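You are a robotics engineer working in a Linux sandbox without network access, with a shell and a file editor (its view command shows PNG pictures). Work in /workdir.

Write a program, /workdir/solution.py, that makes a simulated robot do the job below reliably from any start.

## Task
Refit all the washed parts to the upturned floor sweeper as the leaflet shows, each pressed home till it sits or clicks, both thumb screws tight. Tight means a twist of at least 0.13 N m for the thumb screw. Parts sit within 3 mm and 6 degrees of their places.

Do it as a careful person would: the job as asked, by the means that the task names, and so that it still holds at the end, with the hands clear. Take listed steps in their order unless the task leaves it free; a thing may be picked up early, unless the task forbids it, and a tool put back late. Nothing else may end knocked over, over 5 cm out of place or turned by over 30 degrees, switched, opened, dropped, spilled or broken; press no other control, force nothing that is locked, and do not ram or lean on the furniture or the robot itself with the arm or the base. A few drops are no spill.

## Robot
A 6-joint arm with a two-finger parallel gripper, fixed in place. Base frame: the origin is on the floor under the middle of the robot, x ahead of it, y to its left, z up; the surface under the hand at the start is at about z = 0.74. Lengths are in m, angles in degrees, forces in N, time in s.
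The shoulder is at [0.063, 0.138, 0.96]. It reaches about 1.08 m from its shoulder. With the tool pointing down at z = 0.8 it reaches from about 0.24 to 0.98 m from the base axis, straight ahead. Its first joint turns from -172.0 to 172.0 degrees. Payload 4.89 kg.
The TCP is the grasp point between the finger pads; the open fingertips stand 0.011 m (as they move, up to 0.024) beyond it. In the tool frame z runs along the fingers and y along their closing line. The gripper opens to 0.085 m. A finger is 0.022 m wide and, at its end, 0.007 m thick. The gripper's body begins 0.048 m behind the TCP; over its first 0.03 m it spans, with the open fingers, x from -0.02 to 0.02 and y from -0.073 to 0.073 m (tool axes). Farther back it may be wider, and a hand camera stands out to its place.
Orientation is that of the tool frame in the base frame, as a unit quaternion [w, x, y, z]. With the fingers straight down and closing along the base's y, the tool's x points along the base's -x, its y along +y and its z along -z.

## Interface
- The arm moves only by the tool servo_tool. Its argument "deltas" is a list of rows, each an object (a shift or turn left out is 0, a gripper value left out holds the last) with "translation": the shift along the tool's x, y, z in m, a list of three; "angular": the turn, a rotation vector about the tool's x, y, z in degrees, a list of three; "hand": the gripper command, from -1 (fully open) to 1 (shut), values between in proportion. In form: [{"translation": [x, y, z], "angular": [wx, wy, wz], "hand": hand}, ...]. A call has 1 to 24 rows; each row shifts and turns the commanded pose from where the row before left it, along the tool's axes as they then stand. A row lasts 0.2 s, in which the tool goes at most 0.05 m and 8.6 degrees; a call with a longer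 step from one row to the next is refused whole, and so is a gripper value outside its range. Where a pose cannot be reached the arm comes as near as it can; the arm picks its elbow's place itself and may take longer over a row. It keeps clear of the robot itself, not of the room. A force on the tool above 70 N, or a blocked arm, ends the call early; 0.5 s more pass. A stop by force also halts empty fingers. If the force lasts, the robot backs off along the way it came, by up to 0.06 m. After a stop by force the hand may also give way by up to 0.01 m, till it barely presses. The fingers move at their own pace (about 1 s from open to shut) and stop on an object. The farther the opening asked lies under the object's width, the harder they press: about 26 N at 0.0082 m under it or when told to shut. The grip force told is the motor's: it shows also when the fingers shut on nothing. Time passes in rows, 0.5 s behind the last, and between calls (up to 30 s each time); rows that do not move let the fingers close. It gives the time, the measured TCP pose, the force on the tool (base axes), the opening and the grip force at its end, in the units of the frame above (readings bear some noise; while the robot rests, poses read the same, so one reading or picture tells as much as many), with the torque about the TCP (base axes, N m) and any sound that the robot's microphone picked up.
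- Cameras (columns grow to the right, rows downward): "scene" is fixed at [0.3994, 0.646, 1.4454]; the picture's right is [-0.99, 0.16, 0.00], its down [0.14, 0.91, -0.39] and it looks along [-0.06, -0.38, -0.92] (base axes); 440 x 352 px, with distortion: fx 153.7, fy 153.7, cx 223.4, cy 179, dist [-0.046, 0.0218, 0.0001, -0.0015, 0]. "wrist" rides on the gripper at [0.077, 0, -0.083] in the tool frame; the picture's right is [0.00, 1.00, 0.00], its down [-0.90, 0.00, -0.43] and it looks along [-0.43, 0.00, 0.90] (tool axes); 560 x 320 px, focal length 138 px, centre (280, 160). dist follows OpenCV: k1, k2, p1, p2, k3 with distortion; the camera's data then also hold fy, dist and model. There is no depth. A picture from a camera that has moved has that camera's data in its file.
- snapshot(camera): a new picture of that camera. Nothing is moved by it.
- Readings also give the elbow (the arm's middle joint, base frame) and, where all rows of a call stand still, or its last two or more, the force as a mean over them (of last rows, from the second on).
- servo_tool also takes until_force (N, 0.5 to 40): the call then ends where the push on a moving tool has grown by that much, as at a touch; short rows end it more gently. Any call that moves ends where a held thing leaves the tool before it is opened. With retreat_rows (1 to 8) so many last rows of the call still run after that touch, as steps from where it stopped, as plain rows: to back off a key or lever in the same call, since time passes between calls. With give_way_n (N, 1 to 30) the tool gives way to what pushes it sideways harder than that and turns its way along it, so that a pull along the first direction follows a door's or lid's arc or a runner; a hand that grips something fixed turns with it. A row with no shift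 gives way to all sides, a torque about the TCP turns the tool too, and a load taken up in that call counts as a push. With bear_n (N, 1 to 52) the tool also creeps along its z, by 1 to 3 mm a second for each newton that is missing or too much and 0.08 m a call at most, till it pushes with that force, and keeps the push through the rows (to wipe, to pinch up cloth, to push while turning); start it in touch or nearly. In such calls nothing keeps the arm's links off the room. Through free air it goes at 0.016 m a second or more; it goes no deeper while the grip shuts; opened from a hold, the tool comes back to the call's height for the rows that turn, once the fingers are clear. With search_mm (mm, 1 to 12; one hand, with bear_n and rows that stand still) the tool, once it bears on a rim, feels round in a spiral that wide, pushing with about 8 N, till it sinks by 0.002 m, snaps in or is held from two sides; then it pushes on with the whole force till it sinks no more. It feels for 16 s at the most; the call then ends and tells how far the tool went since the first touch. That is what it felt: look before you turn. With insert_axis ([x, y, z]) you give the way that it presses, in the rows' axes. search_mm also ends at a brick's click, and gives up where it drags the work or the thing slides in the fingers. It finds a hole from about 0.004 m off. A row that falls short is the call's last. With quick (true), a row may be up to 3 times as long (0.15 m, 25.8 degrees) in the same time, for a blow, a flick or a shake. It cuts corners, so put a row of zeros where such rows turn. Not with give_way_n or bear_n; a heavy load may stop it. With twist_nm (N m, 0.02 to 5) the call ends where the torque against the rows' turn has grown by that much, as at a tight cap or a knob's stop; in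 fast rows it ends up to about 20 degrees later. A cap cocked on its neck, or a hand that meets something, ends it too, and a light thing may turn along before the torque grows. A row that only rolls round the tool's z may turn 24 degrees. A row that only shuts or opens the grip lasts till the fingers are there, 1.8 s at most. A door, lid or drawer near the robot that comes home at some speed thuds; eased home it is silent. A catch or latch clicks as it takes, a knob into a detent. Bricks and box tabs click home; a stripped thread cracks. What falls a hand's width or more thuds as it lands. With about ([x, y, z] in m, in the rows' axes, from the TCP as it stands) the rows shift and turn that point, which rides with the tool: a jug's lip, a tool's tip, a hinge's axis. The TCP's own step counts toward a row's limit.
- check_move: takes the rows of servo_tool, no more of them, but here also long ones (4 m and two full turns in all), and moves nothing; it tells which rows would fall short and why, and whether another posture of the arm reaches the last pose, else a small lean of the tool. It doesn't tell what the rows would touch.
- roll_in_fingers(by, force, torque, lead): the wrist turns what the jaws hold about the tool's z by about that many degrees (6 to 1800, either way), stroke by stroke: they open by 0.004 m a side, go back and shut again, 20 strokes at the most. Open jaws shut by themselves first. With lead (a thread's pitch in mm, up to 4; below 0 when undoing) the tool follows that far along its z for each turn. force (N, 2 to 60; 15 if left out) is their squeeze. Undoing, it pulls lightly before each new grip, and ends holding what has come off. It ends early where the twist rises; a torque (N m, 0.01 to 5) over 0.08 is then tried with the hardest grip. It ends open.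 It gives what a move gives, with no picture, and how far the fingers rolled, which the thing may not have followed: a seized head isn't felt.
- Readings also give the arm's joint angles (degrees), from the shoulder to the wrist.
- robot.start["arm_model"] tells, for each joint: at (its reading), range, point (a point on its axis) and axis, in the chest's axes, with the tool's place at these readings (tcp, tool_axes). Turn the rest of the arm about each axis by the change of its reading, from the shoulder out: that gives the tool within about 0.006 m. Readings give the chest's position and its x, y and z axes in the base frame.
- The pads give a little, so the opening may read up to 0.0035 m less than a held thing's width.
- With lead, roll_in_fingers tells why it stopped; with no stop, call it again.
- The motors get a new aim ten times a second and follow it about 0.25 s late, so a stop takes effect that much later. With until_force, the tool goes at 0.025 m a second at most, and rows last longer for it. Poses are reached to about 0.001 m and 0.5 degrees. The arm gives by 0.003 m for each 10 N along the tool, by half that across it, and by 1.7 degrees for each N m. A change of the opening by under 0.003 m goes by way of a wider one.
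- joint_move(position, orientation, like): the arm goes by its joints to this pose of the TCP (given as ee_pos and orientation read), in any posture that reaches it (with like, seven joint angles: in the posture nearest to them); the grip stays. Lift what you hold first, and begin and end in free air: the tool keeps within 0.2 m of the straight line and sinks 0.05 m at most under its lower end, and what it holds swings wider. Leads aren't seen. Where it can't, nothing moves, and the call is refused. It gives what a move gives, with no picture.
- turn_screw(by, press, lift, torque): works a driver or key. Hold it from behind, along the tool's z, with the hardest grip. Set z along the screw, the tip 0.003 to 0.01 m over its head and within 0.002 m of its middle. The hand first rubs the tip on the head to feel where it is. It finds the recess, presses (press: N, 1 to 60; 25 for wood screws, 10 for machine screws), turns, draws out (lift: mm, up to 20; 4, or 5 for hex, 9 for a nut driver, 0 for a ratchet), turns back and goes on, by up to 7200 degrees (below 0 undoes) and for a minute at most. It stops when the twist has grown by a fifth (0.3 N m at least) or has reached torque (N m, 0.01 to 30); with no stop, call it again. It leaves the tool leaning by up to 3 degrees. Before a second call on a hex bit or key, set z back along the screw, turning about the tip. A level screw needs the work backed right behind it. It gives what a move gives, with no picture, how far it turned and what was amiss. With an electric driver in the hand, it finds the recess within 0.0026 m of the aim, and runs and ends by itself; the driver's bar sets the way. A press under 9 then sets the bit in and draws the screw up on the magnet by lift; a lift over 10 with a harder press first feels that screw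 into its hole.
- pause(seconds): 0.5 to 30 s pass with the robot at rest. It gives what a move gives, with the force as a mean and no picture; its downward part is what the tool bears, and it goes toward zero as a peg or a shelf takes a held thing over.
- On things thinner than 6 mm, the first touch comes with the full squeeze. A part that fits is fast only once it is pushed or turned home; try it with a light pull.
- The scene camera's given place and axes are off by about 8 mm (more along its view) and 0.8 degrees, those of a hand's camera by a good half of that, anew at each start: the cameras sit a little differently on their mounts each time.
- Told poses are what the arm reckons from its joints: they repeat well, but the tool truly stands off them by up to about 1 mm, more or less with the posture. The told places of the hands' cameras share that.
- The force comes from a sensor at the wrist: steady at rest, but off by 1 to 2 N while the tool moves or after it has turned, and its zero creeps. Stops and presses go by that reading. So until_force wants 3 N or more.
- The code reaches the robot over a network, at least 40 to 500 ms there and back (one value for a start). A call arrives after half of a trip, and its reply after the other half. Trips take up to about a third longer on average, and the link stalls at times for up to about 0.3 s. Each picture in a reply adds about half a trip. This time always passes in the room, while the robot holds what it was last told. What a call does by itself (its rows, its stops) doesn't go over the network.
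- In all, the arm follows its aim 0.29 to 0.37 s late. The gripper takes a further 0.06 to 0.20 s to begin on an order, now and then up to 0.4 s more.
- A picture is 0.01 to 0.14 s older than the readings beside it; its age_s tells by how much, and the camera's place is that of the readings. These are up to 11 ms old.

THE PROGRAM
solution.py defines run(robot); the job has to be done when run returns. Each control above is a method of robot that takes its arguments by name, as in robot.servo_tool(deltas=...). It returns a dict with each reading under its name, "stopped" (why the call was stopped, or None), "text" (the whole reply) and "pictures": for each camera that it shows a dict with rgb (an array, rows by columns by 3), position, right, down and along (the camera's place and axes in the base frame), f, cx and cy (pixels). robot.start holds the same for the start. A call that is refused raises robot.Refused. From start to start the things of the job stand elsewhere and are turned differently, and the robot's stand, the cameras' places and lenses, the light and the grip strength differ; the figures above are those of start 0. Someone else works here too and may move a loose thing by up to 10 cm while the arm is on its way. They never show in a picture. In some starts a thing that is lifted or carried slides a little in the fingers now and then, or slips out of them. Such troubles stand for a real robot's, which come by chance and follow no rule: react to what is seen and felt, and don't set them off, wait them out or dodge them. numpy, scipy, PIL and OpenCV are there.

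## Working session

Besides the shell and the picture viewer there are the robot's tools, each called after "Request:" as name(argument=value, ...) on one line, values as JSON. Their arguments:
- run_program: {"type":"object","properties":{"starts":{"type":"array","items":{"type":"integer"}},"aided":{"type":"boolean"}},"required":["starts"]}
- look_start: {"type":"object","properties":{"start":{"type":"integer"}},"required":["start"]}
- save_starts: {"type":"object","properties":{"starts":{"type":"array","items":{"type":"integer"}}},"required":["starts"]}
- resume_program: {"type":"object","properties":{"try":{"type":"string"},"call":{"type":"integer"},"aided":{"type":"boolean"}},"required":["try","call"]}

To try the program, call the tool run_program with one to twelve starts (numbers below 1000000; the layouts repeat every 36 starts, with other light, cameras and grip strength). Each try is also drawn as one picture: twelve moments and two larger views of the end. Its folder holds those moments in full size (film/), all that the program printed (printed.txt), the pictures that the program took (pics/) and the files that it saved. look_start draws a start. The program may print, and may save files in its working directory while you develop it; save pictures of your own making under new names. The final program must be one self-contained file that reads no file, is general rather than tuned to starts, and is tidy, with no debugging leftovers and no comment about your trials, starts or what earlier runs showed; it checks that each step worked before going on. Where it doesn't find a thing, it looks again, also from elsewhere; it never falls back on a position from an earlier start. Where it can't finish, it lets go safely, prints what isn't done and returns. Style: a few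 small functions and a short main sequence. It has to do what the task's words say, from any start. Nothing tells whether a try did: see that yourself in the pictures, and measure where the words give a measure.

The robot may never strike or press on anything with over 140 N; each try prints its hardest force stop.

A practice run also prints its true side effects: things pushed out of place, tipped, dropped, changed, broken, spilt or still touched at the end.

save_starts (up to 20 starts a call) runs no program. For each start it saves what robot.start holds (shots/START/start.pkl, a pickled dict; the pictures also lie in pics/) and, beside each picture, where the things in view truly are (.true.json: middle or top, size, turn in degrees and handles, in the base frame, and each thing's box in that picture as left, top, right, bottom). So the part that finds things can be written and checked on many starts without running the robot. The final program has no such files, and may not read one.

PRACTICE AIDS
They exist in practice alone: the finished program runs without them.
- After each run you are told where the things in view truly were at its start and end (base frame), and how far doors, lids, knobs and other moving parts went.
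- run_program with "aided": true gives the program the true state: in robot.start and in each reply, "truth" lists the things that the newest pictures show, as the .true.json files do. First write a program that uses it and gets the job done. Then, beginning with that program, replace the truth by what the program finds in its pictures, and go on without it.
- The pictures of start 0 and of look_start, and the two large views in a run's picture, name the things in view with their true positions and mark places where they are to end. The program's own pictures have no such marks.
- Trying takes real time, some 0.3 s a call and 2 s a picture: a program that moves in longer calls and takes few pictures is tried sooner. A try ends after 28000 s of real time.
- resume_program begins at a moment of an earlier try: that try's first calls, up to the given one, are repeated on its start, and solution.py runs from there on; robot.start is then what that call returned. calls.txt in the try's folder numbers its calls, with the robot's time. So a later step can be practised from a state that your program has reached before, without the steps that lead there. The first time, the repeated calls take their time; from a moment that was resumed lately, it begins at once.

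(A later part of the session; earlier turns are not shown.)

```bash
cd /workdir && ls && wc -l src/* && cat build.sh && cat dev/upset.py && ./lg runs/018_start6 | head -150
```

```text
build.sh
dev
lg
pics
py
runs
shots
show
sm
solution.py
src
start0
tmp
trb
two
   30 src/00_head.py
  146 src/10_geometry.py
  108 src/20_models.py
  166 src/30_vision.py
  157 src/35_find.py
  109 src/40_arm.py
  248 src/50_bench.py
  136 src/60_handle.py
  248 src/70_steps.py
 1348 total
#!/bin/bash
# usage: build.sh [extra dev files]
cd /workdir; python3 - "$@" <<'P'
import glob,sys
open('solution.py','w').write('\n\n\n'.join(open(f).read().strip('\n') for f in sorted(glob.glob('src/*.py'))+sys.argv[1:])+'\n')
P
python3 -c "import ast;ast.parse(open('/workdir/solution.py').read())"
def upset(bench,step,A):
    global rests,onward_cost
    part=bench.loose(step.kind); inspect(bench,part); keep_=rests,onward_cost
    A=shifted(A,*-apply(A,part.shape.middle)[:2],-apply(A,part.shape.corners)[:,2].min())
    if abs(A[2,1])>.6 and step.kind in('wiper','cup'):
        move=choose(bench,part,step); take(bench,part,move); s=max(bench.free_spots(part),key=lambda s:min(sh.distance(T,s) for sh,T in bench.near(AXIS,FAR,part)))
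        G=[pose(*s[:2],TABLE_Z+(8 if step.kind=='wiper' else 14),rz=y)@A for y in range(0,360,30)]
        G=max(G,key=lambda g:bench.room(hand_shape(70),g@inv(bench.in_hand),part)-99*(not bench.allows(g@inv(bench.in_hand)))-abs(split(g@inv(bench.in_hand))[5])/50)
        carry(bench,G); let_go(bench,30); bench.arm.go(shifted(bench.arm.aim@pose(z=-30),z=5)); bench.arm.go(shifted(bench.arm.aim,z=60)); part.T=part.shape.settled(part.T,TABLE_Z)
    else:
        rests=lambda b,p:[(cramp(b.room(p.shape,shifted(g,z=8),p)-7)+cramp(b.room(p.shape,shifted(g@pose(ry=68),z=40),p)-7),g) for s in b.free_spots(p) for y in range(0,360,45) for g in [pose(*s[:2],TABLE_Z,rz=y)@A]]
        bench.on_sweeper=lambda p:True
        move=best_move(bench,part,holds(part),step,False); del bench.on_sweeper; rests,onward_cost=keep_
        log('upset',step.kind,move.cost)
        if move.cost>260: return
        take(bench,part,move); set_down(bench,move)
    bench.search(part.centre)
UP={'guard':pose(ry=108),'wiper':pose(rx=45),'cup':pose(rx=56),'filter':pose(ry=112),'lid':pose(ry=108),'cover':pose(ry=108),'brush':pose(ry=112)@pose(rz=-30),'caster':pose(rx=100),'wheel':pose(ry=90)}
STEPS[:]=[s for s in STEPS if s.kind in UP and s.place[0]>=0]
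_refit=refit
def refit(bench,step):
    try: upset(bench,step,UP[step.kind])
    except Trouble as t:
        log('UPSET FAILED',t)
        if bench.held: recover(bench,step,bench.held)
    try: _refit(bench,step)
    except Trouble as t: print('FAILED',t)
 #1 servo 10 p [502.9 427.4 999.7] F [-1.4 0.5 0.1] w 85.3 g 0.1 
 #2 snap t=9
 #3 servo 9 p [481.9 403.7 949.9] F [-1. 1. -0.4] w 85.3 g 0.0 
 #4 snap t=12
 #5 servo 24 p [508.3 399.5 889.5] F [1.4 -1.3 0.8] w 85.3 g 0.0 
 #6 snap t=15
 #7 servo 22 p [525.3 444.5 850.1] F [-1. 0.7 -0.3] w 85.3 g 0.0 
 #8 snap t=18
 #9 servo 21 p [480.3 432.8 889.8] F [-2.6 1.8 -1.2] w 85.3 g 0.0 
 #10 snap t=21
 #11 servo 12 p [505.9 414.6 854.7] F [-2.6 1.4 -0.8] w 85.3 g 0.2 
 #12 snap t=23
 #13 servo 5 p [432.3 453.6 841.6] F [-2.2 1.1 -1.] w 0.0 g 32.9 
 #14 servo 22 {until_force: 4} p [432.7 453.6 825.7] F [-0.6 0. 0.8] w 0.0 g 32.8 STOP14 
sweeper 0.9 [506.41 427.09 801.61 -0.01 -0. -46.38] [-0.76 0.86 6.64 -0.62 0.42 0.41] [1.01 1.02 0.97]
 #15 servo 23 p [318.3 706.5 951.3] F [2.5 -2.1 1.5] w 84.7 g 0.0 
 #16 snap t=33
 #17 servo 7 p [448.1 783.2 950.3] F [2.2 -1.8 1.8] w 84.7 g 0.0 
 #18 snap t=35
 #19 servo 24 p [361.6 816.5 951.1] F [-0.2 0.5 0.5] w 84.7 g 0.1 
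 #20 servo 6 p [346.6 822.1 950.] F [-0.7 0.2 0.1] w 84.7 g 0.0 
 #21 snap t=40
 #22 servo 8 p [198.6 656. 950.6] F [-0.7 0.2 -0.2] w 84.7 g 0.0 
 #23 snap t=42
 #24 servo 20 p [348.2 395.8 950.2] F [0.6 0.1 0.7] w 84.7 g 0.1 
 #25 snap t=44
 #26 servo 8 p [476.4 269.3 950.4] F [0.5 -0.8 0.9] w 84.7 g 0.1 
 #27 snap t=46
 #28 servo 20 p [739.1 121.7 951.1] F [3. -2.1 2.2] w 84.7 g 0.1 
 #29 snap t=49
 #30 servo 8 p [902.6 272.8 951.1] F [3.6 -2.4 2.2] w 84.7 g 0.1 
 #31 snap t=50
 #32 servo 24 p [867.8 360. 951.1] F [0. -0.6 0.2] w 84.7 g 0.0 
 #33 servo 6 p [861.5 375.7 950.8] F [-0.5 -0.1 0.3] w 84.7 g 0.0 
 #34 snap t=54
 #35 servo 7 p [787.8 242.1 950.5] F [-0.7 0.5 0.2] w 84.7 g 0.1 
 #36 snap t=56
found 0 cover 1.4 [328.71 641.62 740. 0. -0. 136.72] TRUE [0.1 -0.5 7.] yaw 0.3 tilt 0 foot -62
found 0 caster 1.37 [361.97 716.66 740. -0. 0. 33.61] TRUE [1.6 0.5 21.] yaw -0.6 tilt 0 foot -62
found 0 lid 1.34 [771.42 21.89 740. 0. 0. 160.46] TRUE [-0.5 -0.3 6.] yaw 0.5 tilt 0 foot -62
found 0 filter 1.14 [199.09 815.87 740. 0. -0. 97.51] TRUE [1. -1.1 17.] yaw -0.5 tilt 0 foot -62
found 0 wheel 1.26 [717.91 340.34 740. 0. -0. 136.41] TRUE [-0.3 0.2 29.] yaw 0.6 tilt 0 foot -62
found 0 cup 1.12 [855.58 158.6 740. -0. -0. 158.3] TRUE [-0.2 -0.5 22.] yaw -0.3 tilt 0 foot -62
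found 0 tray 1.21 [220.83 545.54 739.99 -0. -0. -45.09] 
found 0 guard 1.21 [609.62 135.29 739.99 -0. -0. 139.73] TRUE [-0.5 -0. 13.] yaw 0.3 tilt 0 foot -62
found 0 brush 0.88 [810.08 304.12 740. 0. -0. 90.79] TRUE [5.9 3. 11.] yaw -59.8 tilt 0 foot -62
found 0 wiper 1.12 [659.19 239.35 740. 0. 0. 119.98] TRUE [0.2 -1. 13.] yaw 0.0 tilt 0 foot -62
missing []
 #37 servo 10 p [609.3 135.4 854.9] F [0.5 -0.3 0.9] w 84.7 g 0.0 
 #38 snap t=75
 #39 servo 18 p [609.3 135.5 854.8] F [3.3 -1.5 1.6] w 84.7 g 0.1 
 #40 snap t=77
recheck guard 1.22 [0.02 0.86 0.01 0. -0. -0.17] TRUE [-0.5 -0.9 13.] yaw 0.4 tilt 0 foot -62
upset guard 128.8
 #41 servo 12 p [612.3 132.1 818.1] F [2.4 -3.5 2.2] w 82.1 g 0.0 
 #42 servo 13 {until_force: 6} p [613. 132.1 762.5] F [-0.2 -0.3 -0.1] w 82.1 g 0.1 
 #43 servo 2 p [612.2 132.3 762.8] F [0. -0.2 -0.3] w 71.9 g 39.9 
in hand -0.14 -0.2
 #44 servo 4 p [612.2 132.4 818.] F [0.3 -0.3 -1.1] w 71.9 g 40.3 
 #45 servo 24 p [193. 572.2 908.5] F [-1.8 2.2 -2.] w 71.9 g 39.4 
 #46 servo 10 p [92.6 676.4 857.5] F [-2.3 3.4 -1.9] w 71.9 g 40.7 
 #47 servo 12 {until_force: 4} p [92.7 676.3 832.4] F [0. 0.3 0.7] w 71.9 g 39.6 STOP12 
 #48 servo 2 p [92.7 676.3 832.4] F [0. 0. -0.4] w 82.9 g 0.0 
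 #49 servo 3 p [92.8 676.7 887.] F [-0.1 0.1 -1.1] w 82.9 g 0.1 
 #50 servo 23 p [113.4 700.2 930.3] F [-1.1 0.5 -1.] w 82.9 g 0.0 {heard: thud, thud}
 #51 snap t=97
 #52 servo 15 p [92.6 681.5 930.6] F [0.1 0.7 -0.6] w 82.9 g 0.0 
 #53 snap t=100
 #54 servo 15 p [72.7 702.5 930.] F [1.8 -1.3 0.1] w 82.9 g 0.0 
 #55 snap t=103
recheck guard 0.02 [-4.53 -3.4 -0. -0. -0. -9.71] TRUE [17.2 -5.5 -140.] yaw 89.3 tilt 78 foot 7
 #56 servo 10 p [354.6 671.3 949.] F [1.9 -1.5 0.6] w 82.9 g 0.1 
 #57 snap t=117
 #58 servo 7 p [488. 768.4 948.6] F [2.2 -1.8 1.3] w 82.9 g 0.0 
 #59 snap t=119
 #60 servo 24 p [404.3 800.1 949.3] F [-0.4 0.6 -0.7] w 82.9 g 0.0 
 #61 servo 6 p [388.5 805.3 949.5] F [-0.9 0.8 -0.9] w 82.9 g 0.0 
 #62 snap t=124
 #63 servo 9 p [234.3 621.2 949.6] F [-0.9 1.1 -0.6] w 82.9 g 0.1 
 #64 snap t=126
 #65 servo 20 p [384.3 360. 949.2] F [0.5 -0.2 -0.2] w 82.9 g 0.0 
 #66 snap t=129
 #67 servo 7 p [512.5 233.7 950.1] F [1.1 -0.8 0.4] w 82.9 g 0.1 {heard: thud}
 #68 snap t=131
 #69 servo 19 p [773.8 86.6 950.5] F [3.6 -2. 1.6] w 82.9 g 0.1 
 #70 snap t=134
 #71 servo 8 p [898.6 227.5 950.3] F [3.6 -2.5 1.5] w 82.9 g 0.0 
 #72 snap t=136
 #73 servo 24 p [880.2 321.7 950.6] F [-0.1 -0.4 0.] w 82.9 g 0.1 
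 #74 servo 6 p [876.8 338. 950.1] F [-0.6 -0.2 -0.4] w 82.9 g 0.1 
 #75 snap t=140
 #76 servo 7 p [823. 206.6 949.9] F [-0.3 0.7 0.] w 82.9 g 0.0 
 #77 snap t=142
found 0 guard 0.77 [610.9 728.54 740. 0. -0. 162.1] TRUE [-240.3 476.8 25.] yaw 8.9 tilt 29 foot -66
===== guard [610.9 728.54 740. 0. -0. 162.1]
 #78 servo 15 p [563.2 665. 854.9] F [0. -0.2 0.] w 82.9 g 0.0 
 #79 snap t=152
 #80 servo 18 p [551.1 649.7 854.7] F [2.3 -1.3 0.8] w 82.9 g 0.1 
 #81 snap t=154
recheck guard 0.0 [-0. -0. -0. 0. -0. 0.] TRUE [-240.3 476.8 25.] yaw 8.9 tilt 29 foot -66
TROUBLE it is no longer where it was
 #82 servo 6 p [551.2 649.6 879.7] F [2.1 -1.4 0.5] w 82.9 g 0.1 
 #83 servo 24 p [583.6 662.1 930.5] F [-1.1 0. -0.6] w 82.9 g 0.0 
 #84 servo 1 p [583.6 662.2 930.6] F [-1.1 0.2 -0.5] w 82.9 g 0.0 
 #85 snap t=159
 #86 servo 15 p [593.4 704.4 930.4] F [0.6 -0.5 0.5] w 82.9 g 0.0 
 #87 snap t=161
 #88 servo 17 p [565.7 699.5 930.4] F [2.3 -1.5 1.] w 82.9 g 0.0 
 #89 snap t=164
recheck guard 0.0 [-0. -0. -0. 0. -0. 0.] TRUE [-240.3 476.8 25.] yaw 8.9 tilt 29 foot -66
 #90 servo 8 p [353.9 671.6 950.1] F [2.6 -1.4 1.] w 82.9 g 0.1 
 #91 snap t=174
 #92 servo 7 p [488.4 767.8 950.7] F [2.3 -1.5 1.] w 82.9 g 0.1 
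 #93 snap t=175
 #94 servo 24 p [403.8 800.4 950.8] F [-0.6 0.5 -0.1] w 82.9 g 0.2 
 #95 servo 6 p [389.1 805.5 950.2] F [-0.8 0.7 -0.5] w 82.9 g 0.0 
 #96 snap t=179
 #97 servo 9 p [233.7 621. 950.1] F [-0.5 0.8 -0.4] w 82.9 g 0.0 
 #98 snap t=181
 #99 servo 20 p [383.8 360.3 950.2] F [0.4 -0.1 0.3] w 82.9 g 0.0 
 #100 snap t=184
 #101 servo 7 p [511.4 233.6 950.8] F [0.8 -0.6 0.7] w 82.9 g 0.1 
 #102 snap t=186
 #103 servo 19 p [773.6 86.5 950.9] F [3.6 -2. 1.8] w 82.9 g 0.0 
 #104 snap t=188
 #105 servo 8 p [899. 227. 950.3] F [3.1 -2.3 1.6] w 82.9 g 0.1 
 #106 snap t=190
 #107 servo 24 p [879.4 321.7 950.] F [-0.4 -0.4 -0.1] w 82.9 g 0.1 
 #108 servo 6 p [876.8 337.4 950.1] F [-0.7 0. 0.] w 82.9 g 0.1 
 #109 snap t=194
 #110 servo 7 p [822.3 207.2 950.6] F [-1. 0.6 -0.5] w 82.9 g 0.0 
 #111 snap t=196
found 0 guard 0.71 [686.92 205.71 740. 0. 0. 171.06] TRUE [-6.7 3.7 25.] yaw -0.1 tilt 29 foot -66
===== guard [686.92 205.71 740. 0. 0. 171.06]
 #112 servo 7 p [687.3 205.8 854.6] F [-0.1 -0.3 -0.1] w 82.9 g 0.0 
 #113 snap t=204
 #114 servo 18 p [687.3 205.8 854.7] F [2.2 -1.3 1.3] w 82.9 g 0.1 
 #115 snap t=206
recheck guard 0.95 [-6.35 -0.35 12.57 -24. 0.15 0.26] TRUE [-0.4 -1.3 13.] yaw -0.3 tilt 29 foot -66
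grip guard 276.12 False [0. -0. 21.97 0. -0. 180.] [589.45 170.31 740. 0. 0. 135.]
 #116 servo 10 p [692.3 196. 827.8] F [1.4 -1.8 1.] w 82.9 g 0.1 
 #117 servo 13 {until_force: 6} p [692.1 196.7 772.8] F [0.3 -0.2 -0.1] w 82.9 g 0.0 
 #118 servo 2 p [691.5 196.8 771.8] F [0.7 0. 0.4] w 14.8 g 21.9 STOP2: the held thing left the tool 
TROUBLE stopped in row 2: the held thing left the tool; the commanded pose is now the measured one
 #119 servo 6 p [691. 196.9 796.9] F [0.1 0. -1.3] w 14.8 g 40.5 
 #120 servo 22 p [708. 186. 929.7] F [-1.8 1.8 -1.4] w 84.7 g 0.0 
 #121 snap t=218
 #122 servo 15 p [683.1 198.4 930.] F [0.4 0.2 -0.6] w 84.7 g 0.1 
 #123 snap t=220
 #124 servo 15 p [696.3 224. 930.1] F [1.7 -0.3 0.8] w 84.7 g 0.3 
```

```bash
cd /workdir && cat src/00_head.py src/10_geometry.py src/20_models.py
```

```text
"""Refit the washed parts to the upturned floor sweeper, in the leaflet's order.

Lengths are in mm, angles in degrees, forces in N; poses are 4 x 4 matrices in the base frame.
"""
from collections import namedtuple
from contextlib import suppress
from functools import lru_cache
from itertools import product, takewhile

import cv2
import numpy as np
from scipy.optimize import least_squares
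from scipy.spatial import ConvexHull, cKDTree
from scipy.spatial.transform import Rotation

FAR = 1e6
SIDES = (-1, 1)
TABLE_Z = 740.0
PLATE = 62.0  # height of the sweeper's upturned plate over the table
RAMPS = {  # each colour from shade to full light
    'wood': [(14, 9, 4), (40, 30, 17), (110, 87, 59), (200, 165, 120), (205, 185, 155)],
    'steel': [(0, 0, 0), (62, 60, 60), (72, 68, 62), (252, 248, 244)],
    'red': [(30, 1, 0), (90, 11, 7), (160, 46, 40), (220, 72, 66), (246, 126, 117)],
    'orange': [(30, 7, 2), (110, 45, 15), (205, 113, 48), (248, 152, 70)],
    'yellow': [(38, 23, 1), (110, 77, 13), (205, 175, 72), (250, 222, 96)],
    'green': [(5, 18, 2), (29, 69, 22), (57, 109, 52), (108, 202, 109)],
    'teal': [(2, 16, 16), (23, 67, 66), (50, 110, 110), (80, 190, 190), (170, 230, 230)],
    'blue': [(3, 6, 18), (14, 33, 68), (50, 92, 165), (126, 160, 215)],
}
COLOURS = list(RAMPS) + ['black', 'white']  # the dark and the light end of steel
# ---------------------------------------------------------------- poses

def pose(x=0.0, y=0.0, z=0.0, rx=0.0, ry=0.0, rz=0.0):
    """A 4 x 4 pose from a shift (mm) and a rotation vector (degrees)."""
    T = np.eye(4)
    T[:3, :3] = cv2.Rodrigues(np.radians([rx, ry, rz], dtype=float))[0]
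    T[:3, 3] = x, y, z
    return T


def inv(T):
    return np.linalg.inv(T)


def apply(T, points):
    return np.asarray(points, float) @ T[:3, :3].T + T[:3, 3]


def shifted(T, x=0.0, y=0.0, z=0.0):
    return pose(x, y, z) @ T


def swing(a, b):
    """The rotation vector of the least turn from direction a to direction b."""
    axis = np.cross(a, b)
    return unit(axis) * np.degrees(np.arctan2(norm(axis), np.dot(a, b)))


def turn_of(T):
    return Rotation.from_matrix(T[:3, :3]).as_rotvec(degrees=True)


def yaw_of(T):
    return np.degrees(np.arctan2(T[1, 0], T[0, 0]))


def wrap(angle, period=360.0):
    return (angle + period / 2) % period - period / 2


def norm(v):
    return np.linalg.norm(v, axis=-1)


def unit(v):
    return v / np.maximum(norm(v), 1e-12)[..., None]


# ---------------------------------------------------------------- shapes

def prism(outline, lo, hi, colour, axis=2):
    """A convex outline drawn out along an axis: (near face, far face, colour)."""
    ends = [np.insert(np.array(outline, float), axis, at, axis=1) for at in (lo, hi)]
    return ends[0], ends[1], colour


def box(w, d, lo, hi, colour, x=0.0, y=0.0):
    return prism([(x + i * w / 2, y + j * d / 2) for i, j in ((1, 1), (-1, 1), (-1, -1), (1, -1))], lo, hi, colour)


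def block(w, d, lo, hi, cut, colour):
    """A box with its upright edges cut off."""
    half = [(w / 2, cut - d / 2), (w / 2, d / 2 - cut), (w / 2 - cut, d / 2), (cut - w / 2, d / 2)]
    return prism(half + [(-x, -y) for x, y in half], lo, hi, colour)


def arc(radius, a=0.0, b=0.0, half=False):
    t = np.linspace(0, np.pi, 13) if half else np.linspace(0, 2 * np.pi, 24 if radius < 50 else 96, endpoint=False)
    return np.c_[a + radius * np.cos(t), b + radius * np.sin(t)]


def moved(T, solid):
    return apply(T, solid[0]), apply(T, solid[1]), solid[2]


class Shape:
    """A union of coloured prisms, with points spread along the edges of all but the first `blunt` ones."""

    def __init__(self, *solids, spacing=2.0, most=99, blunt=0, holed=False):
        self.prisms, self.holed = solids, holed
        self.solids = [np.vstack(s[:2]) for s in solids]
        self.corners = np.vstack(self.solids)
        self.colours = np.array([COLOURS.index(s[2]) for s in solids])
        self.middle = np.average([s.mean(0) for s in self.solids], 0, [ConvexHull(s).volume for s in self.solids])
        self.radius, self.reach = norm(self.corners).max(), norm(self.corners - self.middle).max()
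        planes, self.first, edges = [], [], []
        for near, far, _ in solids:
            up = unit(far[0] - near[0])
            sides = unit(np.cross(np.roll(near, -1, 0) - near, up))
            sides *= np.sign(sides[0] @ (near[0] - near.mean(0)))
            self.first.append(len(planes))
            planes += [(*n, n @ p) for n, p in [(-up, near[0]), (up, far[0]), *zip(sides, near)]]
            for i, side in enumerate(sides):
                j = (i + 1) % len(sides)
                for a, b, other in ((near[i], near[j], -up), (far[i], far[j], up), (near[i], far[i], sides[i - 1])):
                    count = min(max(1, int(norm(b - a) / spacing) - 1), most) * (len(self.first) > blunt)
                    edges += [(a + (b - a) * (k + 1) / (count + 1), unit(b - a), side, other) for k in range(count)]
        self.planes = np.array(planes)
        self.points, self.tangents, self.face_a, self.face_b = np.array(edges).transpose(1, 0, 2)

    def cast(self, T, rays):
        """Depth, colour and face at which camera rays meet the shape, whose pose before the camera is T."""
        normals = self.planes[:, :3] @ T[:3, :3].T
        slope = rays @ normals.T + 1e-12
        depth = (self.planes[:, 3] + normals @ T[:3, 3]) / slope
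        enter = np.maximum.reduceat(np.where(slope < 0, depth, 0), self.first, axis=1)
        leave = np.minimum.reduceat(np.where(slope > 0, depth, FAR), self.first, axis=1)
        hit = np.where(enter < leave, enter, FAR)
        nearest = hit.min(1)
        faces = self.planes[(depth == nearest[:, None]).argmax(1), :3]
        return nearest, np.where(nearest < FAR, self.colours[hit.argmin(1)], -1), faces

    def screen(self, T, rays):
        """The depth beyond which the shape hides things; the black of a holed shape hides nothing."""
        depth, colours, _ = self.cast(T, rays)
        return np.where(self.holed & (colours == COLOURS.index('black')), FAR, depth)

    def distance(self, T, points):
        """A lower bound for each point's distance from the shape at pose T; below 0 inside."""
        over = apply(inv(T), points) @ self.planes[:, :3].T - self.planes[:, 3]
        return np.maximum.reduceat(over, self.first, axis=-1).min(-1)

    def settled(self, T, floor):
        """The pose in which the shape comes to rest on a level floor when it is let go at T."""
        faces, down = ConvexHull(self.corners - self.middle).equations, -T[2, :3]
        for _ in range(4):
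            down = faces[(faces[:, :3] @ down / faces[:, 3]).argmin(), :3]
        centre = apply(T, self.middle)
        T = pose(*centre, *swing(T[:3, :3] @ down, (0, 0, -1))) @ pose(*-centre) @ T
        return shifted(T, z=floor - apply(T, self.corners)[:, 2].min())


def tip_depth(opening):
    """How far the fingertips stand beyond the TCP at this opening."""
    return np.sqrt(57.15 ** 2 - (opening / 2 - 5.4) ** 2) - 32.8


@lru_cache(maxsize=None)
def hand_shape(opening):
    tip, half = tip_depth(opening), opening / 2
    finger = [(half, tip), (half + 7, tip), (half + 15, tip - 17), (half + 15, tip - 38), (half, tip - 38)]
    knuckle = [(half, tip - 17), (half + 15, tip - 17), (half + 35, tip - 38), (half, tip - 44)]
    link = [(half + 35, tip - 38), (75, -70), (0, -70), (half - 2, tip - 44)]
    return Shape(box(76, 150, -90, -46, 'black'), *[
        prism([(s * y, z) for y, z in outline], -width / 2, width / 2, 'black', 0)
        for s in SIDES for outline, width in ((finger, 22), (knuckle, 27), (link, 40))], spacing=6.0)
# ---------------------------------------------------------------- the things of the job

POCKETS = [  # width, length, x, y, depth
    (111, 51, 0, 102, 32), (119, 13, 0, 63, 9), (178, 60, 0, 16, 18), (32, 76, 118, 16, 28), (32, 76, -118, 16, 28),
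    (69, 38, 0, -62, 25), (31, 31, 0, -121, 14), (6, 6, 64, -62, 20), (6, 6, -64, -62, 20)]
WELLS = [(136, 44, 0, 16, 40), (17, 29, 79.5, 16, 30), (17, 29, -79.5, 16, 30)]
SWEEPER = Shape(prism(arc(147.8), -PLATE, 0, 'white'),
                *[box(w, d, 0, 0.01, 'black', x, y) for w, d, x, y, _ in POCKETS], spacing=3.0, holed=True)
HOLLOWS = Shape(*[box(w, d, -depth, 500, 'black', x, y) for w, d, x, y, depth in POCKETS + WELLS], spacing=FAR)
CAMERA = Shape(box(70, 50, -110, -68, 'black', x=63), spacing=8.0)
SHEET = pose(z=5, rx=60)  # the sheet in the frame of the leaflet's stand
LEAFLET = Shape(moved(SHEET, box(420, 300, -2, 0, 'white', y=150)), box(420, 193, 0, 4, 'white', y=94.5),
                prism([(2, 4), (120, 208), (170, 4)], -130, 130, 'white', 0), spacing=6.0)
LEAFLET_PICTURES = [(u, v, 31) for u in (-161, -80, 0, 81, 161) for v in (128, 216)] + [
    (-161, 43, 31), (-40, 49, 40), (120, 45, 34)]

SHAPES = {
    'bearing': Shape(box(16, 28, 0, 14, 'yellow'), *[
        prism([(s * 14, 14), (s * 14, 28), (s * 7.5, 28), (s * 4.5, 24), (s * 4.5, 14)], -8, 8, 'yellow', 0)
        for s in SIDES], spacing=1.5),
    'roller': Shape(prism(arc(15.6), -62, 62, 'orange', 0), *[solid for s in SIDES for solid in (
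        prism(arc(17), s * 62, s * 66, 'orange', 0), prism(arc(4)[::3], s * 66, s * 86, 'steel', 0))], most=7),
    'guard': Shape(*[solid for s in SIDES for solid in (
        box(192, 14.5, 8, 12, 'black', y=s * 28.75), box(27, 43, 8, 12, 'black', x=s * 82.5),
        box(177, 8, 0, 8, 'black', y=s * 25.5), box(19.5, 43, 0, 8, 'black', x=s * 78.75),
        box(12, 24, 12, 26, 'orange', x=s * 82))], spacing=3.0),
    'wiper': Shape(box(118, 12, 0, 9, 'white'), box(114, 4, 9, 26, 'white')),
    'cup': Shape(box(3, 44, 3, 30, 'teal'), box(104, 44, 0, 3, 'wood'), *[solid for s in SIDES for solid in (
        box(110, 3, 0, 44, 'teal', y=s * 23.5), box(3, 44, 0, 44, 'teal', x=s * 53.5))], spacing=3.0),
    'battery': Shape(block(68, 37, 0, 37, 2.5, 'green'), box(56, 26, 37, 37.01, 'white')),
    'filter': Shape(box(48.6, 42, 0, 19, 'yellow'), box(42.6, 36, 19, 19.01, 'white'), box(12, 18, 19.01, 35, 'yellow')),
    'lid': Shape(box(110, 50, 5, 13, 'teal'), box(103, 43, 0, 5, 'teal')),
    'cover': Shape(box(76, 45, 0, 15, 'black'), *[solid for s in SIDES for solid in (
        box(36, 22, 0, 4, 'black', x=s * 56), prism(arc(4, s * 64), 4, 4.01, 'wood'))]),
    'screw': Shape(prism(arc(11.9), 20, 32, 'red'), prism(arc(6.5)[::2], 13, 20, 'red'), prism(arc(2.5)[::3], 0, 13, 'steel')),
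    'caster': Shape(block(30, 30, 0, 25, 1.6, 'white'), prism(arc(12.2, 0, 30), -7, 7, 'black', 0),
                    prism(arc(7.4, 0, 30), -7.2, 7.2, 'white', 0), spacing=1.5),
    'wheel': Shape(box(31, 75, 0, 30, 'blue'), prism(arc(28, 0, 30, True), -9, 9, 'black', 0),
                   prism(arc(18.4, 0, 30, True), -9.2, 9.2, 'white', 0)),
    'brush': Shape(prism(arc(11), 0, 16, 'green'), *[
        moved(pose(rz=a) @ pose(z=7.3, ry=-22), solid) for a in (30, 150, 270) for solid in (
            box(12, 4, -2, 2, 'green', x=15), prism([(21, -1.8), (37, -3.5), (37, 3.5), (21, 1.8)], -0.6, 0.6, 'black'))]),
    'tray': Shape(box(200, 88, 0, 20, 'white'), box(172, 46, 20, 20.01, 'wood', y=19.5), spacing=3.0),
}
SURE = {'brush': 0.5, 'filter': 0.55, 'screw': 0.55, 'cup': 0.6, 'wiper': 0.75}  # scores from which a find counts, where that isn't 0.7
IN_TRAY = {'roller': 5.3, 'screw': 4, 'tray': 0}  # how high things lie in the roller's tray, where that isn't its top

PINCHES = {  # where the pads take each kind of part, the best first: sideways offset, height, turn about z, width
    'bearing': [(3.5, 24.5, 0, 28), (-3.5, 24.5, 0, 28), (0, 14, 0, 28), (0, 10, 90, 16)],
    'roller': [(0, 1, 0, 34)],
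    'guard': [(0, 11.5, 0, 72), (40, 11.5, 0, 72), (-40, 11.5, 0, 72)],
    'wiper': [(0, 19, 0, 4), (0, 6, 0, 12)],
    'cup': [(0, 38, 0, 50), (0, 22, 0, 50), (0, 10, 0, 50)],
    'battery': [(0, 30, 0, 37), (0, 30, 90, 68), (0, 18, 0, 37), (0, 18, 90, 68)],
    'filter': [(0, 28, 90, 12), (0, 28, 0, 18), (0, 12, 0, 42), (0, 12, 90, 48.6)],
    'lid': [(0, 10, 0, 50), (0, 0.5, 0, 50)],
    'cover': [(0, 8, 0, 45), (0, 11.5, 90, 76), (0, 2.5, 0, 45)],
    'screw': [(0, 26.5, turn + 7.5, 24) for turn in range(0, 180, 15)],
    'caster': [(0, 20, 90, 30), (0, 20, 0, 30)],
    'wheel': [(0, 25, 90, 31), (0, 24, 0, 75)],
    'brush': [(7.7, 9, turn, 23.5) for turn in (30, 150, 270)],
}
TURNS = {'screw': 15, 'brush': 120}  # the turn after which a part looks the same, where that isn't 180
FLAT = ('guard', 'lid', 'cover', 'brush')
CLICKING = ('guard', 'wiper', 'cup', 'lid', 'caster', 'wheel', 'brush')

# A step gives the part's place on the plate; the heights over that place at which the part first meets the sweeper (entry)
# and is safely guided (inside); and how high (top) and where along its length (presses) it is pressed.
Step = namedtuple('Step', 'kind place entry inside top presses')
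STEPS = [  # in the leaflet's order
    *[Step('bearing', (s * 79.5, 16, -30), 30, 8, 28.3, [-s * 3.5]) for s in SIDES],
    Step('roller', (0, 16, -12), 29, 9, 16.6, [0]),
    Step('guard', (0, 16, -8), 8, 5, 26, [-82, 82]),
    Step('wiper', (0, 63, -8), 8, 5, 26, [0]),
    Step('cup', (0, 102, -32), 32, 26, 30, [0]),
    Step('battery', (0, -62, -26), 26, 20, 37, [0]),
    *[Step('filter', (s * 26.6, 102, -28), 40, 15, 35, [0]) for s in SIDES],
    Step('lid', (0, 102, 8), 5, 2.8, 13.3, [0]),
    Step('cover', (0, -62, 0), 11, 6, 15, [0]),
    *[Step('screw', (s * 64, -62, -9), 13, 7.3, 32, [0]) for s in SIDES],
    Step('caster', (0, -121, -12), 12, 8, 42.8, [0]),
    *[Step('wheel', (s * 118, 16, -28), 28, 22, 59, [0]) for s in SIDES],
    *[Step('brush', (s * 84, -106, 0), 10, 6, 16.2, [0]) for s in SIDES]]


@lru_cache(maxsize=None)
def attitudes(kind, by_hand=False):
    """The ways in which a part can rest on a floor, upright first, with its middle over the origin.

    By hand it can also be stood on end or, if it's flat, on an edge from which it tips onto its foot.
    """
    shape, ways = SHAPES[kind], {}
    tips = [0] if kind in ('roller', 'tray') else (0, 180, 90, 60, 125)
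    poses = [shape.settled(pose(rx=tip) @ pose(rz=turn), 0) for tip, turn in product(tips, (0, 90, 180))]
    if by_hand and kind in FLAT:
        poses = [T for T in poses if abs(T[2, 2]) > 0.9] + [pose(ry=s * 68) @ pose(rz=-PINCHES[kind][0][2]) for s in SIDES]
    for T in poses:
        heights = apply(T, shape.corners)[:, 2]
        if by_hand or np.ptp(heights) < 15 + 1.5 * shape.corners[:, 2].max():
            ways.setdefault((round(4 * T[2, 2]), round(np.ptp(heights))), shifted(T, *-apply(T, shape.middle)[:2], -heights.min()))
    return list(ways.values())


@lru_cache(maxsize=1)
def assembly(count):
    """The sweeper as it looks after so many steps. Its rounded rim gives no sharp edge."""
    parts = [moved(pose(*step.place), solid) for step in STEPS[:count] for solid in SHAPES[step.kind].prisms]
    return Shape(*SWEEPER.prisms, *parts, spacing=3.0, most=16, blunt=1)
```

```bash
cd /workdir && cat src/30_vision.py src/35_find.py
```

```text
# ---------------------------------------------------------------- pictures

def grid(*axes):
    return np.stack(np.meshgrid(*axes, indexing='ij'), -1).reshape(-1, len(axes)).astype(float)


def sample(image, pixels, outside=0.0, method=cv2.INTER_LINEAR):
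    where = pixels.reshape(-1, pixels.shape[-2], 2).astype(np.float32)
    values = cv2.remap(image, where, None, method, borderValue=(outside,) * 4)
    return values.reshape(pixels.shape[:-1] + image.shape[2:])


@lru_cache(maxsize=None)
def colour_table():
    """For each of 64 x 64 x 64 shades, the chance that it is each of the colours."""
    shades = grid(*[np.arange(1.5, 256, 4)] * 3)
    lines = [np.vstack([np.linspace(a, b, 40) for a, b in zip(ramp, ramp[1:])]) for ramp in RAMPS.values()]
    off = np.stack([cKDTree(line).query(shades)[0] for line in lines], 1)
    odds = (1 + (off / (5 + 0.06 * shades.max(1, keepdims=True))) ** 2) ** -3
    chances = odds / (odds.sum(1, keepdims=True) + 0.002)
    dark_light = np.c_[105 - shades.mean(1), shades.mean(1) - 45].clip(0, 30) / 30
    return np.c_[chances, chances[:, [COLOURS.index('steel')]] * dark_light].astype(np.float32)


class Lens:
    """What is learnt about a camera: how it sits on its mount, and its colour cast."""

    def __init__(self):
        self.mount, self.tint = np.eye(4), np.ones(3)


class View:
    """A picture with the camera's pose and the hand's."""

    def __init__(self, picture, lens, tool=None, opening=85.0):
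        self.rgb, self.lens, self.tool = picture['rgb'], lens, tool
        self.hand = hand_shape(round(opening))
        self.told = np.eye(4)
        axes = np.array([picture['right'], picture['down'], picture['along']]).T
        self.told[:3, :3] = Rotation.from_matrix(axes).as_matrix()
        self.told[:3, 3] = 1000 * np.array(picture['position'])
        self.f, self.centre = picture['f'], np.array([picture['cx'], picture['cy']]) - 0.5
        self.dist = picture.get('dist', (0, 0))
        self.smooth = cv2.GaussianBlur(self.rgb.astype(np.float32), (0, 0), 0.7)

    @property
    def camera(self):
        return self.told @ self.lens.mount

    def pixels(self, points):
        """Where points, given before the camera, lie in the picture."""
        q = points[..., :2] / np.maximum(points[..., 2:], 1.0)
        if self.dist[0]:
            r2 = (q ** 2).sum(-1, keepdims=True)
            q = q * (1 + self.dist[0] * r2 + self.dist[1] * r2 ** 2)
        return q * self.f + self.centre

    def project(self, points):
        return self.pixels(apply(inv(self.camera), points))

    def rays(self, pixels):
        return np.c_[(pixels - self.centre) / self.f, np.ones(len(pixels))]

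    def inside(self, pixels, margin=3):
        return ((pixels > margin) & (pixels < np.array(self.rgb.shape[1::-1]) - 1 - margin)).all(-1)

    def chances(self, values):
        """The chance of each colour for these pixel values."""
        return colour_table()[(values / (4 * self.lens.tint)).astype(int).clip(0, 63) @ (4096, 64, 1)]

    def covered(self, things=(), colour=None):
        """The mask of pixels covered by the hand and by these (shape, pose) pairs, or by their pieces of one colour."""
        mask = np.zeros(self.rgb.shape[:2], np.uint8)
        for shape, T in list(things) + ([] if self.tool is None else [(self.hand, self.tool)]):
            local = inv(self.camera) @ T
            for corners, own in zip(shape.solids, shape.colours):
                q = self.pixels(in_front(apply(local, corners))).round().astype(np.int32)
                if len(q) and colour in (None, own):
                    cv2.fillConvexPoly(mask, cv2.convexHull(q), 1)
        return cv2.dilate(mask, np.ones((5, 5))) > 0


def in_front(corners, near=10.0):
    """The corners of a convex solid once all that lies behind the camera is cut off."""
    front, back = corners[corners[:, 2] > near], corners[corners[:, 2] <= near, None]
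    cuts = front + (back - front) * (front[:, 2:] - near) / (front - back)[..., 2:]
    return np.vstack([front, cuts.reshape(-1, 3)])


# ---------------------------------------------------------------- fitting shapes to their edges

def visible_edges(shape, T, view, others):
    """The shape's edge points that show in the view, their pixels and normals, and the colours and faces on both sides."""
    local = inv(view.camera) @ T
    points, to_eye = apply(local, shape.points), inv(local)[:3, 3] - shape.points
    front_a, front_b = (shape.face_a * to_eye).sum(1) > 0, (shape.face_b * to_eye).sum(1) > 0
    pixels = view.pixels(points)
    index = np.flatnonzero((front_a | front_b) & (points[:, 2] > 20) & view.inside(pixels))
    points, pixels = points[index], pixels[index]
    along = unit(view.pixels(points + 0.1 * shape.tangents[index] @ local[:3, :3].T) - pixels)
    normals = along[:, ::-1] * (1, -1)
    casts = [shape.cast(local, view.rays(pixels + s * 0.2 * normals)) for s in SIDES]
    depths, colours, faces = (np.stack(both, 1) for both in zip(*casts))
    rise = np.diff(faces @ T[2, :3])[:, 0]
    keep = np.flatnonzero(((colours[:, 0] != colours[:, 1]) | (abs(rise) > 0.7) & (colours[:, 0] >= 0))
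                          & (shape.cast(local, view.rays(pixels))[0] > points[:, 2] - 0.1))
    for (other, place, slack), s in product([(view.hand, view.tool, 15)] + [(*o, -3) for o in others], SIDES):
        depth = other.screen(inv(view.camera) @ place, view.rays(pixels[keep] + s * 2.5 * normals[keep]))
        keep = keep[depth > points[keep, 2] + slack]
    return shape.points[index[keep]], pixels[keep], normals[keep], colours[keep], rise[keep]


def measure_edges(shape, T, view, others, reach):
    """Where the edges truly lie: the points, their normals and pixels in the picture, and how clearly each shows."""
    points, pixels, normals, colours, rise = visible_edges(shape, T, view, others)
    if not len(points):
        return points, normals, pixels, rise
    steps = np.arange(-reach - 2, reach + 2.01, 0.5)
    line = pixels[:, None] + normals[:, None] * steps[:, None]
    across = normals[:, None, ::-1] * (1, -1)
    profile = sum(sample(view.smooth, line + k * across, method=cv2.INTER_CUBIC) for k in (-0.8, 0, 0.8)) / 3
    by_hue = np.isin(colours, [COLOURS.index('white'), COLOURS.index('yellow')]).all(1) & (colours[:, 0] != colours[:, 1])
    signal = profile - by_hue[:, None, None] * profile[..., :1]
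    slope, rows = norm(signal[:, 5:-3] - signal[:, 3:-5]), np.arange(len(points))
    chances = view.chances(profile)
    first, second = (chances[rows, :, c] * (c >= 0)[:, None] for c in colours.T)
    change = np.maximum(first[:, :-8] - first[:, 8:], second[:, 8:] - second[:, :-8])
    crease, black = colours[:, :1] == colours[:, 1:], colours == COLOURS.index('black')
    lighter = np.where(crease, rise[:, None], -np.diff(1.0 * black)) * (profile[:, 6:-2] - profile[:, 2:-6]).sum(2) > 0
    own = np.where(crease, np.sqrt(first[:, :-8] * second[:, 8:]), np.where(black[:, :1], first[:, :-8], second[:, 8:]))
    score = np.maximum(~crease * change, 0.6 * lighter * own) * slope / (slope + 8)
    score = score[:, 1:-1] * (slope[:, 1:-1] >= slope[:, 2:]) * (slope[:, 1:-1] > slope[:, :-2])
    at = (score / (1 + 0.5 * (steps[5:-5] / reach) ** 2)).argmax(1)
    before, peak, after = slope[rows, at], slope[rows, at + 1], slope[rows, at + 2]
    shift = steps[5:-5][at] + (0.25 * (before - after) / np.minimum(before - 2 * peak + after, -1e-6)).clip(-0.5, 0.5)
    return points, normals, pixels + normals * shift[:, None], score[rows, at].clip(0, 1)


def fit_edges(shape, T, views, slack, reaches, others=(), pivot=None, lens=None):
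    """Refine a pose, and the mount of `lens` if given; gives the pose and the share of edges that bear it out.

    `slack` says how far the pose may shift along and turn about the axes of `pivot`.
    """
    x = np.zeros(6 if lens is None else 12)
    pivot = pose(*apply(T, shape.middle)) if pivot is None else pivot
    mount = views[0].lens.mount

    def placed(x):
        if lens is not None:
            lens.mount = mount @ pose(*10 * x[6:])
        return pivot @ pose(*x[:6] * slack) @ inv(pivot) @ T

    def misses(x):
        P = placed(x)
        return np.concatenate([((v.project(apply(P, p)) - q) * n).sum(1) for v, (p, n, q, _) in zip(views, seen)])

    for reach in reaches:
        seen = [measure_edges(shape, placed(x), view, others, reach) for view in views]
        clear = np.concatenate([edges[3] for edges in seen])
        slopes = np.stack([misses(x + 0.005 * e) - misses(x - 0.005 * e) for e in np.eye(len(x))], 1) * 100
        miss = misses(x)
        for scale in reach * np.array([0.6, 0.4, 0.3, 0.2, 0.2, 0.2]):
            weighted = slopes.T * clear ** 2 / (1 + (miss / scale) ** 2)
            step = np.linalg.solve(weighted @ slopes + np.eye(len(x)), -weighted @ miss - x)
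            x, miss = x + step, miss + slopes @ step
    return placed(x), ((abs(miss) < 0.7) & (clear > 0.15)).sum() / (len(miss) + 5)
# ---------------------------------------------------------------- finding things

CELL = 4.0


def sweeper_pattern():
    points = grid(np.arange(-140, 141, 14), np.arange(-134, 141, 14), [0])
    points = points[norm(points) < 143]
    return points, np.any([(abs(points[:, 0] - x) < w / 2) & (abs(points[:, 1] - y) < d / 2) for w, d, x, y, _ in POCKETS], 0)


def leaflet_pattern():
    points = grid(np.linspace(-201, 201, 31), np.arange(8, 260, 14), [0])
    dark = np.any([norm(points - (u, v, 0)) < r for u, v, r in LEAFLET_PICTURES], 0)
    return apply(SHEET, points), dark


def match_pattern(pattern, views, centre, span, yaws, step):
    """How well a light and dark pattern matches the views at best, and its pose then, on the level of `centre`."""
    points, dark = pattern
    shades = [np.where(v.covered(), -1, np.sqrt(cv2.blur(v.smooth.min(2), (2, 2)))).astype(np.float32) for v in views]
    best = (-1.0, None)
    for _ in range(2):
        places = centre + grid(*[np.arange(-span, span + 1, step)] * 2, [0])
        for yaw in yaws:
            world, scores = (places[:, None] + apply(pose(rz=yaw), points)).astype(np.float32), 0
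            for view, shade in zip(views, shades):
                seen = sample(shade, view.project(world), -1, cv2.INTER_NEAREST)
                valid = seen >= 0
                count = valid.sum(1, keepdims=True) + 1e-6
                a = (seen - (seen * valid).sum(1, keepdims=True) / count) * valid
                b = ((dark * valid).sum(1, keepdims=True) / count - dark) * valid
                scores += (a * b).sum(1) / np.sqrt(((a * a).sum(1) + count[:, 0]) * len(dark) * dark.var()) / len(views)
            if scores.max() > best[0]:
                best = (scores.max(), pose(*places[scores.argmax()], rz=yaw))
        centre, span, step, yaws = best[1][:3, 3], 1.5 * step, step / 4, yaw_of(best[1]) + np.arange(-9, 10, 1.5)
    return best


def tint_of(sweeper, views):
    """The camera's colour cast, read off the sweeper's grey plate."""
    points, dark = sweeper_pattern()
    values = np.vstack([sample(v.smooth, v.project(apply(sweeper, points[~dark]))) for v in views])
    values = values[(values.mean(1) > 60) & (values.max(1) < 245)]
    return np.median(values / values.mean(1, keepdims=True), 0)


def ring_round(mask, width):
    return ~mask & (cv2.dilate(mask.astype(np.uint8), np.ones((2 * width + 1,) * 2)) > 0)


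def likeness(shape, T, views, others=()):
    """How well the pictures bear out the shape at pose T, up to 1: its colours within its outline and not around it."""
    scores, weights = [], []
    for view in views:
        outline = view.project(apply(T, shape.corners))
        low, high = (np.clip(q, 0, np.array(view.rgb.shape[1::-1]) - 1) for q in (outline.min(0) - 5, outline.max(0) + 5))
        step = int(np.sqrt(np.prod(high - low)) / 50) + 1
        columns, rows = (np.arange(int(a), int(b) + 1, step) for a, b in zip(low, high))
        rays = view.rays(grid(columns, rows))
        depth, colours, _ = shape.cast(inv(view.camera) @ T, rays)
        shown = ~view.covered()[rows][:, columns].T.ravel()
        for other, place in others:
            shown &= other.screen(inv(view.camera) @ place, rays) >= depth - 3
        inner = colours >= 0
        ring = shown & ring_round(inner.reshape(len(columns), -1), 3).ravel()
        chances = view.chances(view.smooth[rows][:, columns].transpose(1, 0, 2).reshape(-1, 3))
        patches = [chances[shown & (colours == c), c] for c in set(shape.colours) - {0}]
        sizes = np.sqrt([len(p) for p in patches]) + 1e-6
        scores.append(sum(p.sum() / s for p, s in zip(patches, sizes)) / sizes.sum()
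                      - chances[ring, shape.colours[0]].sum() / (ring.sum() + 1))
        weights.append(np.sqrt((shown & inner).sum()) * (shown & inner).sum() / (inner.sum() + 1))
    return np.dot(scores, weights) / (sum(weights) + 1)


def best_views(shape, T, views, hidden, count=4):
    """The nearest views in which the shape isn't hidden."""
    centre = apply(T, shape.middle)
    ranked = []
    for view in sorted(views, key=lambda v: norm(v.camera[:3, 3] - centre)):
        points = apply(inv(view.camera) @ T, shape.points[::7])
        shown = view.inside(view.pixels(points))
        for other, place in [(view.hand, view.tool), *hidden]:
            shown &= other.screen(inv(view.camera) @ place, points) > 0.97
        if shown.mean() > 0.6:
            ranked.append(view)
    return ranked[:count]


class Plan:
    """Several views of an area, as evidence for and against things of each colour that aren't known yet."""

    def __init__(self, views, hidden):
        self.views, self.hidden = views, hidden
        self.shown = {view: (~view.covered(hidden)).astype(np.float32) for view in views}
        self.evidence = {view: (view.chances(view.smooth).transpose(2, 0, 1).copy() - 0.35) * self.shown[view] for view in views}

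    def explain(self, shape, T):
        for view, colour in product(self.views, set(shape.colours)):
            layer = self.evidence[view][colour]
            layer[view.covered([(shape, T)], colour) & (layer > 0)] = 0

    def merged(self, cells, colour):
        """The evidence for a colour at a grid of points, mostly from the views that look straight down on them."""
        total, weights = 0, 0.002
        for view in self.views:
            pixels = view.project(cells)
            weight = sample(self.shown[view], pixels) * unit(view.camera[:3, 3] - cells)[..., 2] ** 4
            total, weights = total + weight * sample(self.evidence[view][colour].clip(0) ** 0.5, pixels), weights + weight
        return (total / weights) ** 2

    def table_outline(self, cells):
        wood = cv2.morphologyEx((self.merged(cells, 0) > 0.42).astype(np.uint8), cv2.MORPH_OPEN, np.ones((5, 5)))
        _, labels, stats, _ = cv2.connectedComponentsWithStats(wood)
        return cv2.boxPoints(cv2.minAreaRect(cells[(stats[labels, 4] > 0.1 * wood.sum()) & (wood > 0), :2].astype(np.float32)))

    def blobs(self, shape, cells, mask, count):
        """Cells over which the plainest patches of the shape's main colour show, alone or with its second colour."""
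        heats = [mask * self.merged(cells + (0, 0, 0.6 * np.ptp(shape.corners[:, 2])), colour) for colour in shape.colours[:2]]
        main, second = (np.subtract(*[cv2.GaussianBlur(heat, (0, 0), k * shape.reach / CELL) for k in (0.45, 1.2)]).clip(0) for heat in heats)
        peaks = False
        for heat in (main, np.sqrt(main * second)):
            heat = heat * (heat == cv2.dilate(heat, np.ones((7, 7))))
            peaks |= heat >= max(0.01, heat.max() / 8, np.sort(heat, None)[-count])
        return cells[peaks]

    def match(self, shape, T, views, turns, shifts):
        """For each of these turns about the shape's middle, the best shift of pose T: (score, pose), the best first."""
        centre, square = apply(T, shape.middle), grid(*[np.linspace(-1, 1, 29)] * 2, [0])
        poses = [pose(*centre, *turn) @ pose(*-centre) @ T for turn in turns]
        scores = np.zeros((len(poses), len(shifts)))
        for view in views:
            rays = apply(inv(view.camera), centre) + (shape.reach + 8) * square
            pixels = view.pixels(rays[:, None] + shifts @ view.camera[:3, :3])
            seen = {c: sample(self.evidence[view][c], pixels) for c in set(shape.colours) - {0}}
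            for score, P in zip(scores, poses):
                colours = shape.cast(inv(view.camera) @ P, rays)[1]
                own, ring = colours == shape.colours[0], ring_round(colours.reshape(29, 29) >= 0, 2).ravel()
                score += sum((colours == c) @ seen[c] for c in seen) - own.sum() * seen[shape.colours[0]][ring].clip(0).mean(0)
        return sorted([(score.max(), shifted(P, *shifts[score.argmax()])) for score, P in zip(scores, poses)], key=lambda m: -m[0])

    def guesses(self, kind, point, effort):
        """Likely (score, pose) of a part near a point on its floor: upright (effort 0), on any side (1) or any way at all (2)."""
        shape, steps = SHAPES[kind], np.arange(-6, 7)
        rests = [shifted(T, *point) for T in attitudes(kind)[:None if effort else 1]]
        views, found = best_views(shape, rests[0], self.views, self.hidden, 3), []
        for T in rests:
            for yaws, step in ((range(0, 360, 15), 2 + shape.reach / 12), (range(-9, 10, 3), 1)):
                score, T = self.match(shape, T, views, grid([0], [0], yaws), step * grid(steps, steps, [0]))[0]
            found.append((score, T))
        if effort > 1:
            turns = 30 * grid(steps, steps, steps)
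            for score, T in self.match(shape, rests[0], views, turns[norm(turns) < 180], grid(*[3 * steps[::2]] * 2, 6 * steps))[:8]:
                for step in (15, 10, 5):
                    score, T = self.match(shape, T, views, step * grid(*[(-1, 0, 1)] * 3), grid(*[steps[::2]] * 3))[0]
                found.append((0.9 * score, T))
        return [(score, T) for score, T in found if score > max(2, max(score for score, _ in found) - 25)]
```

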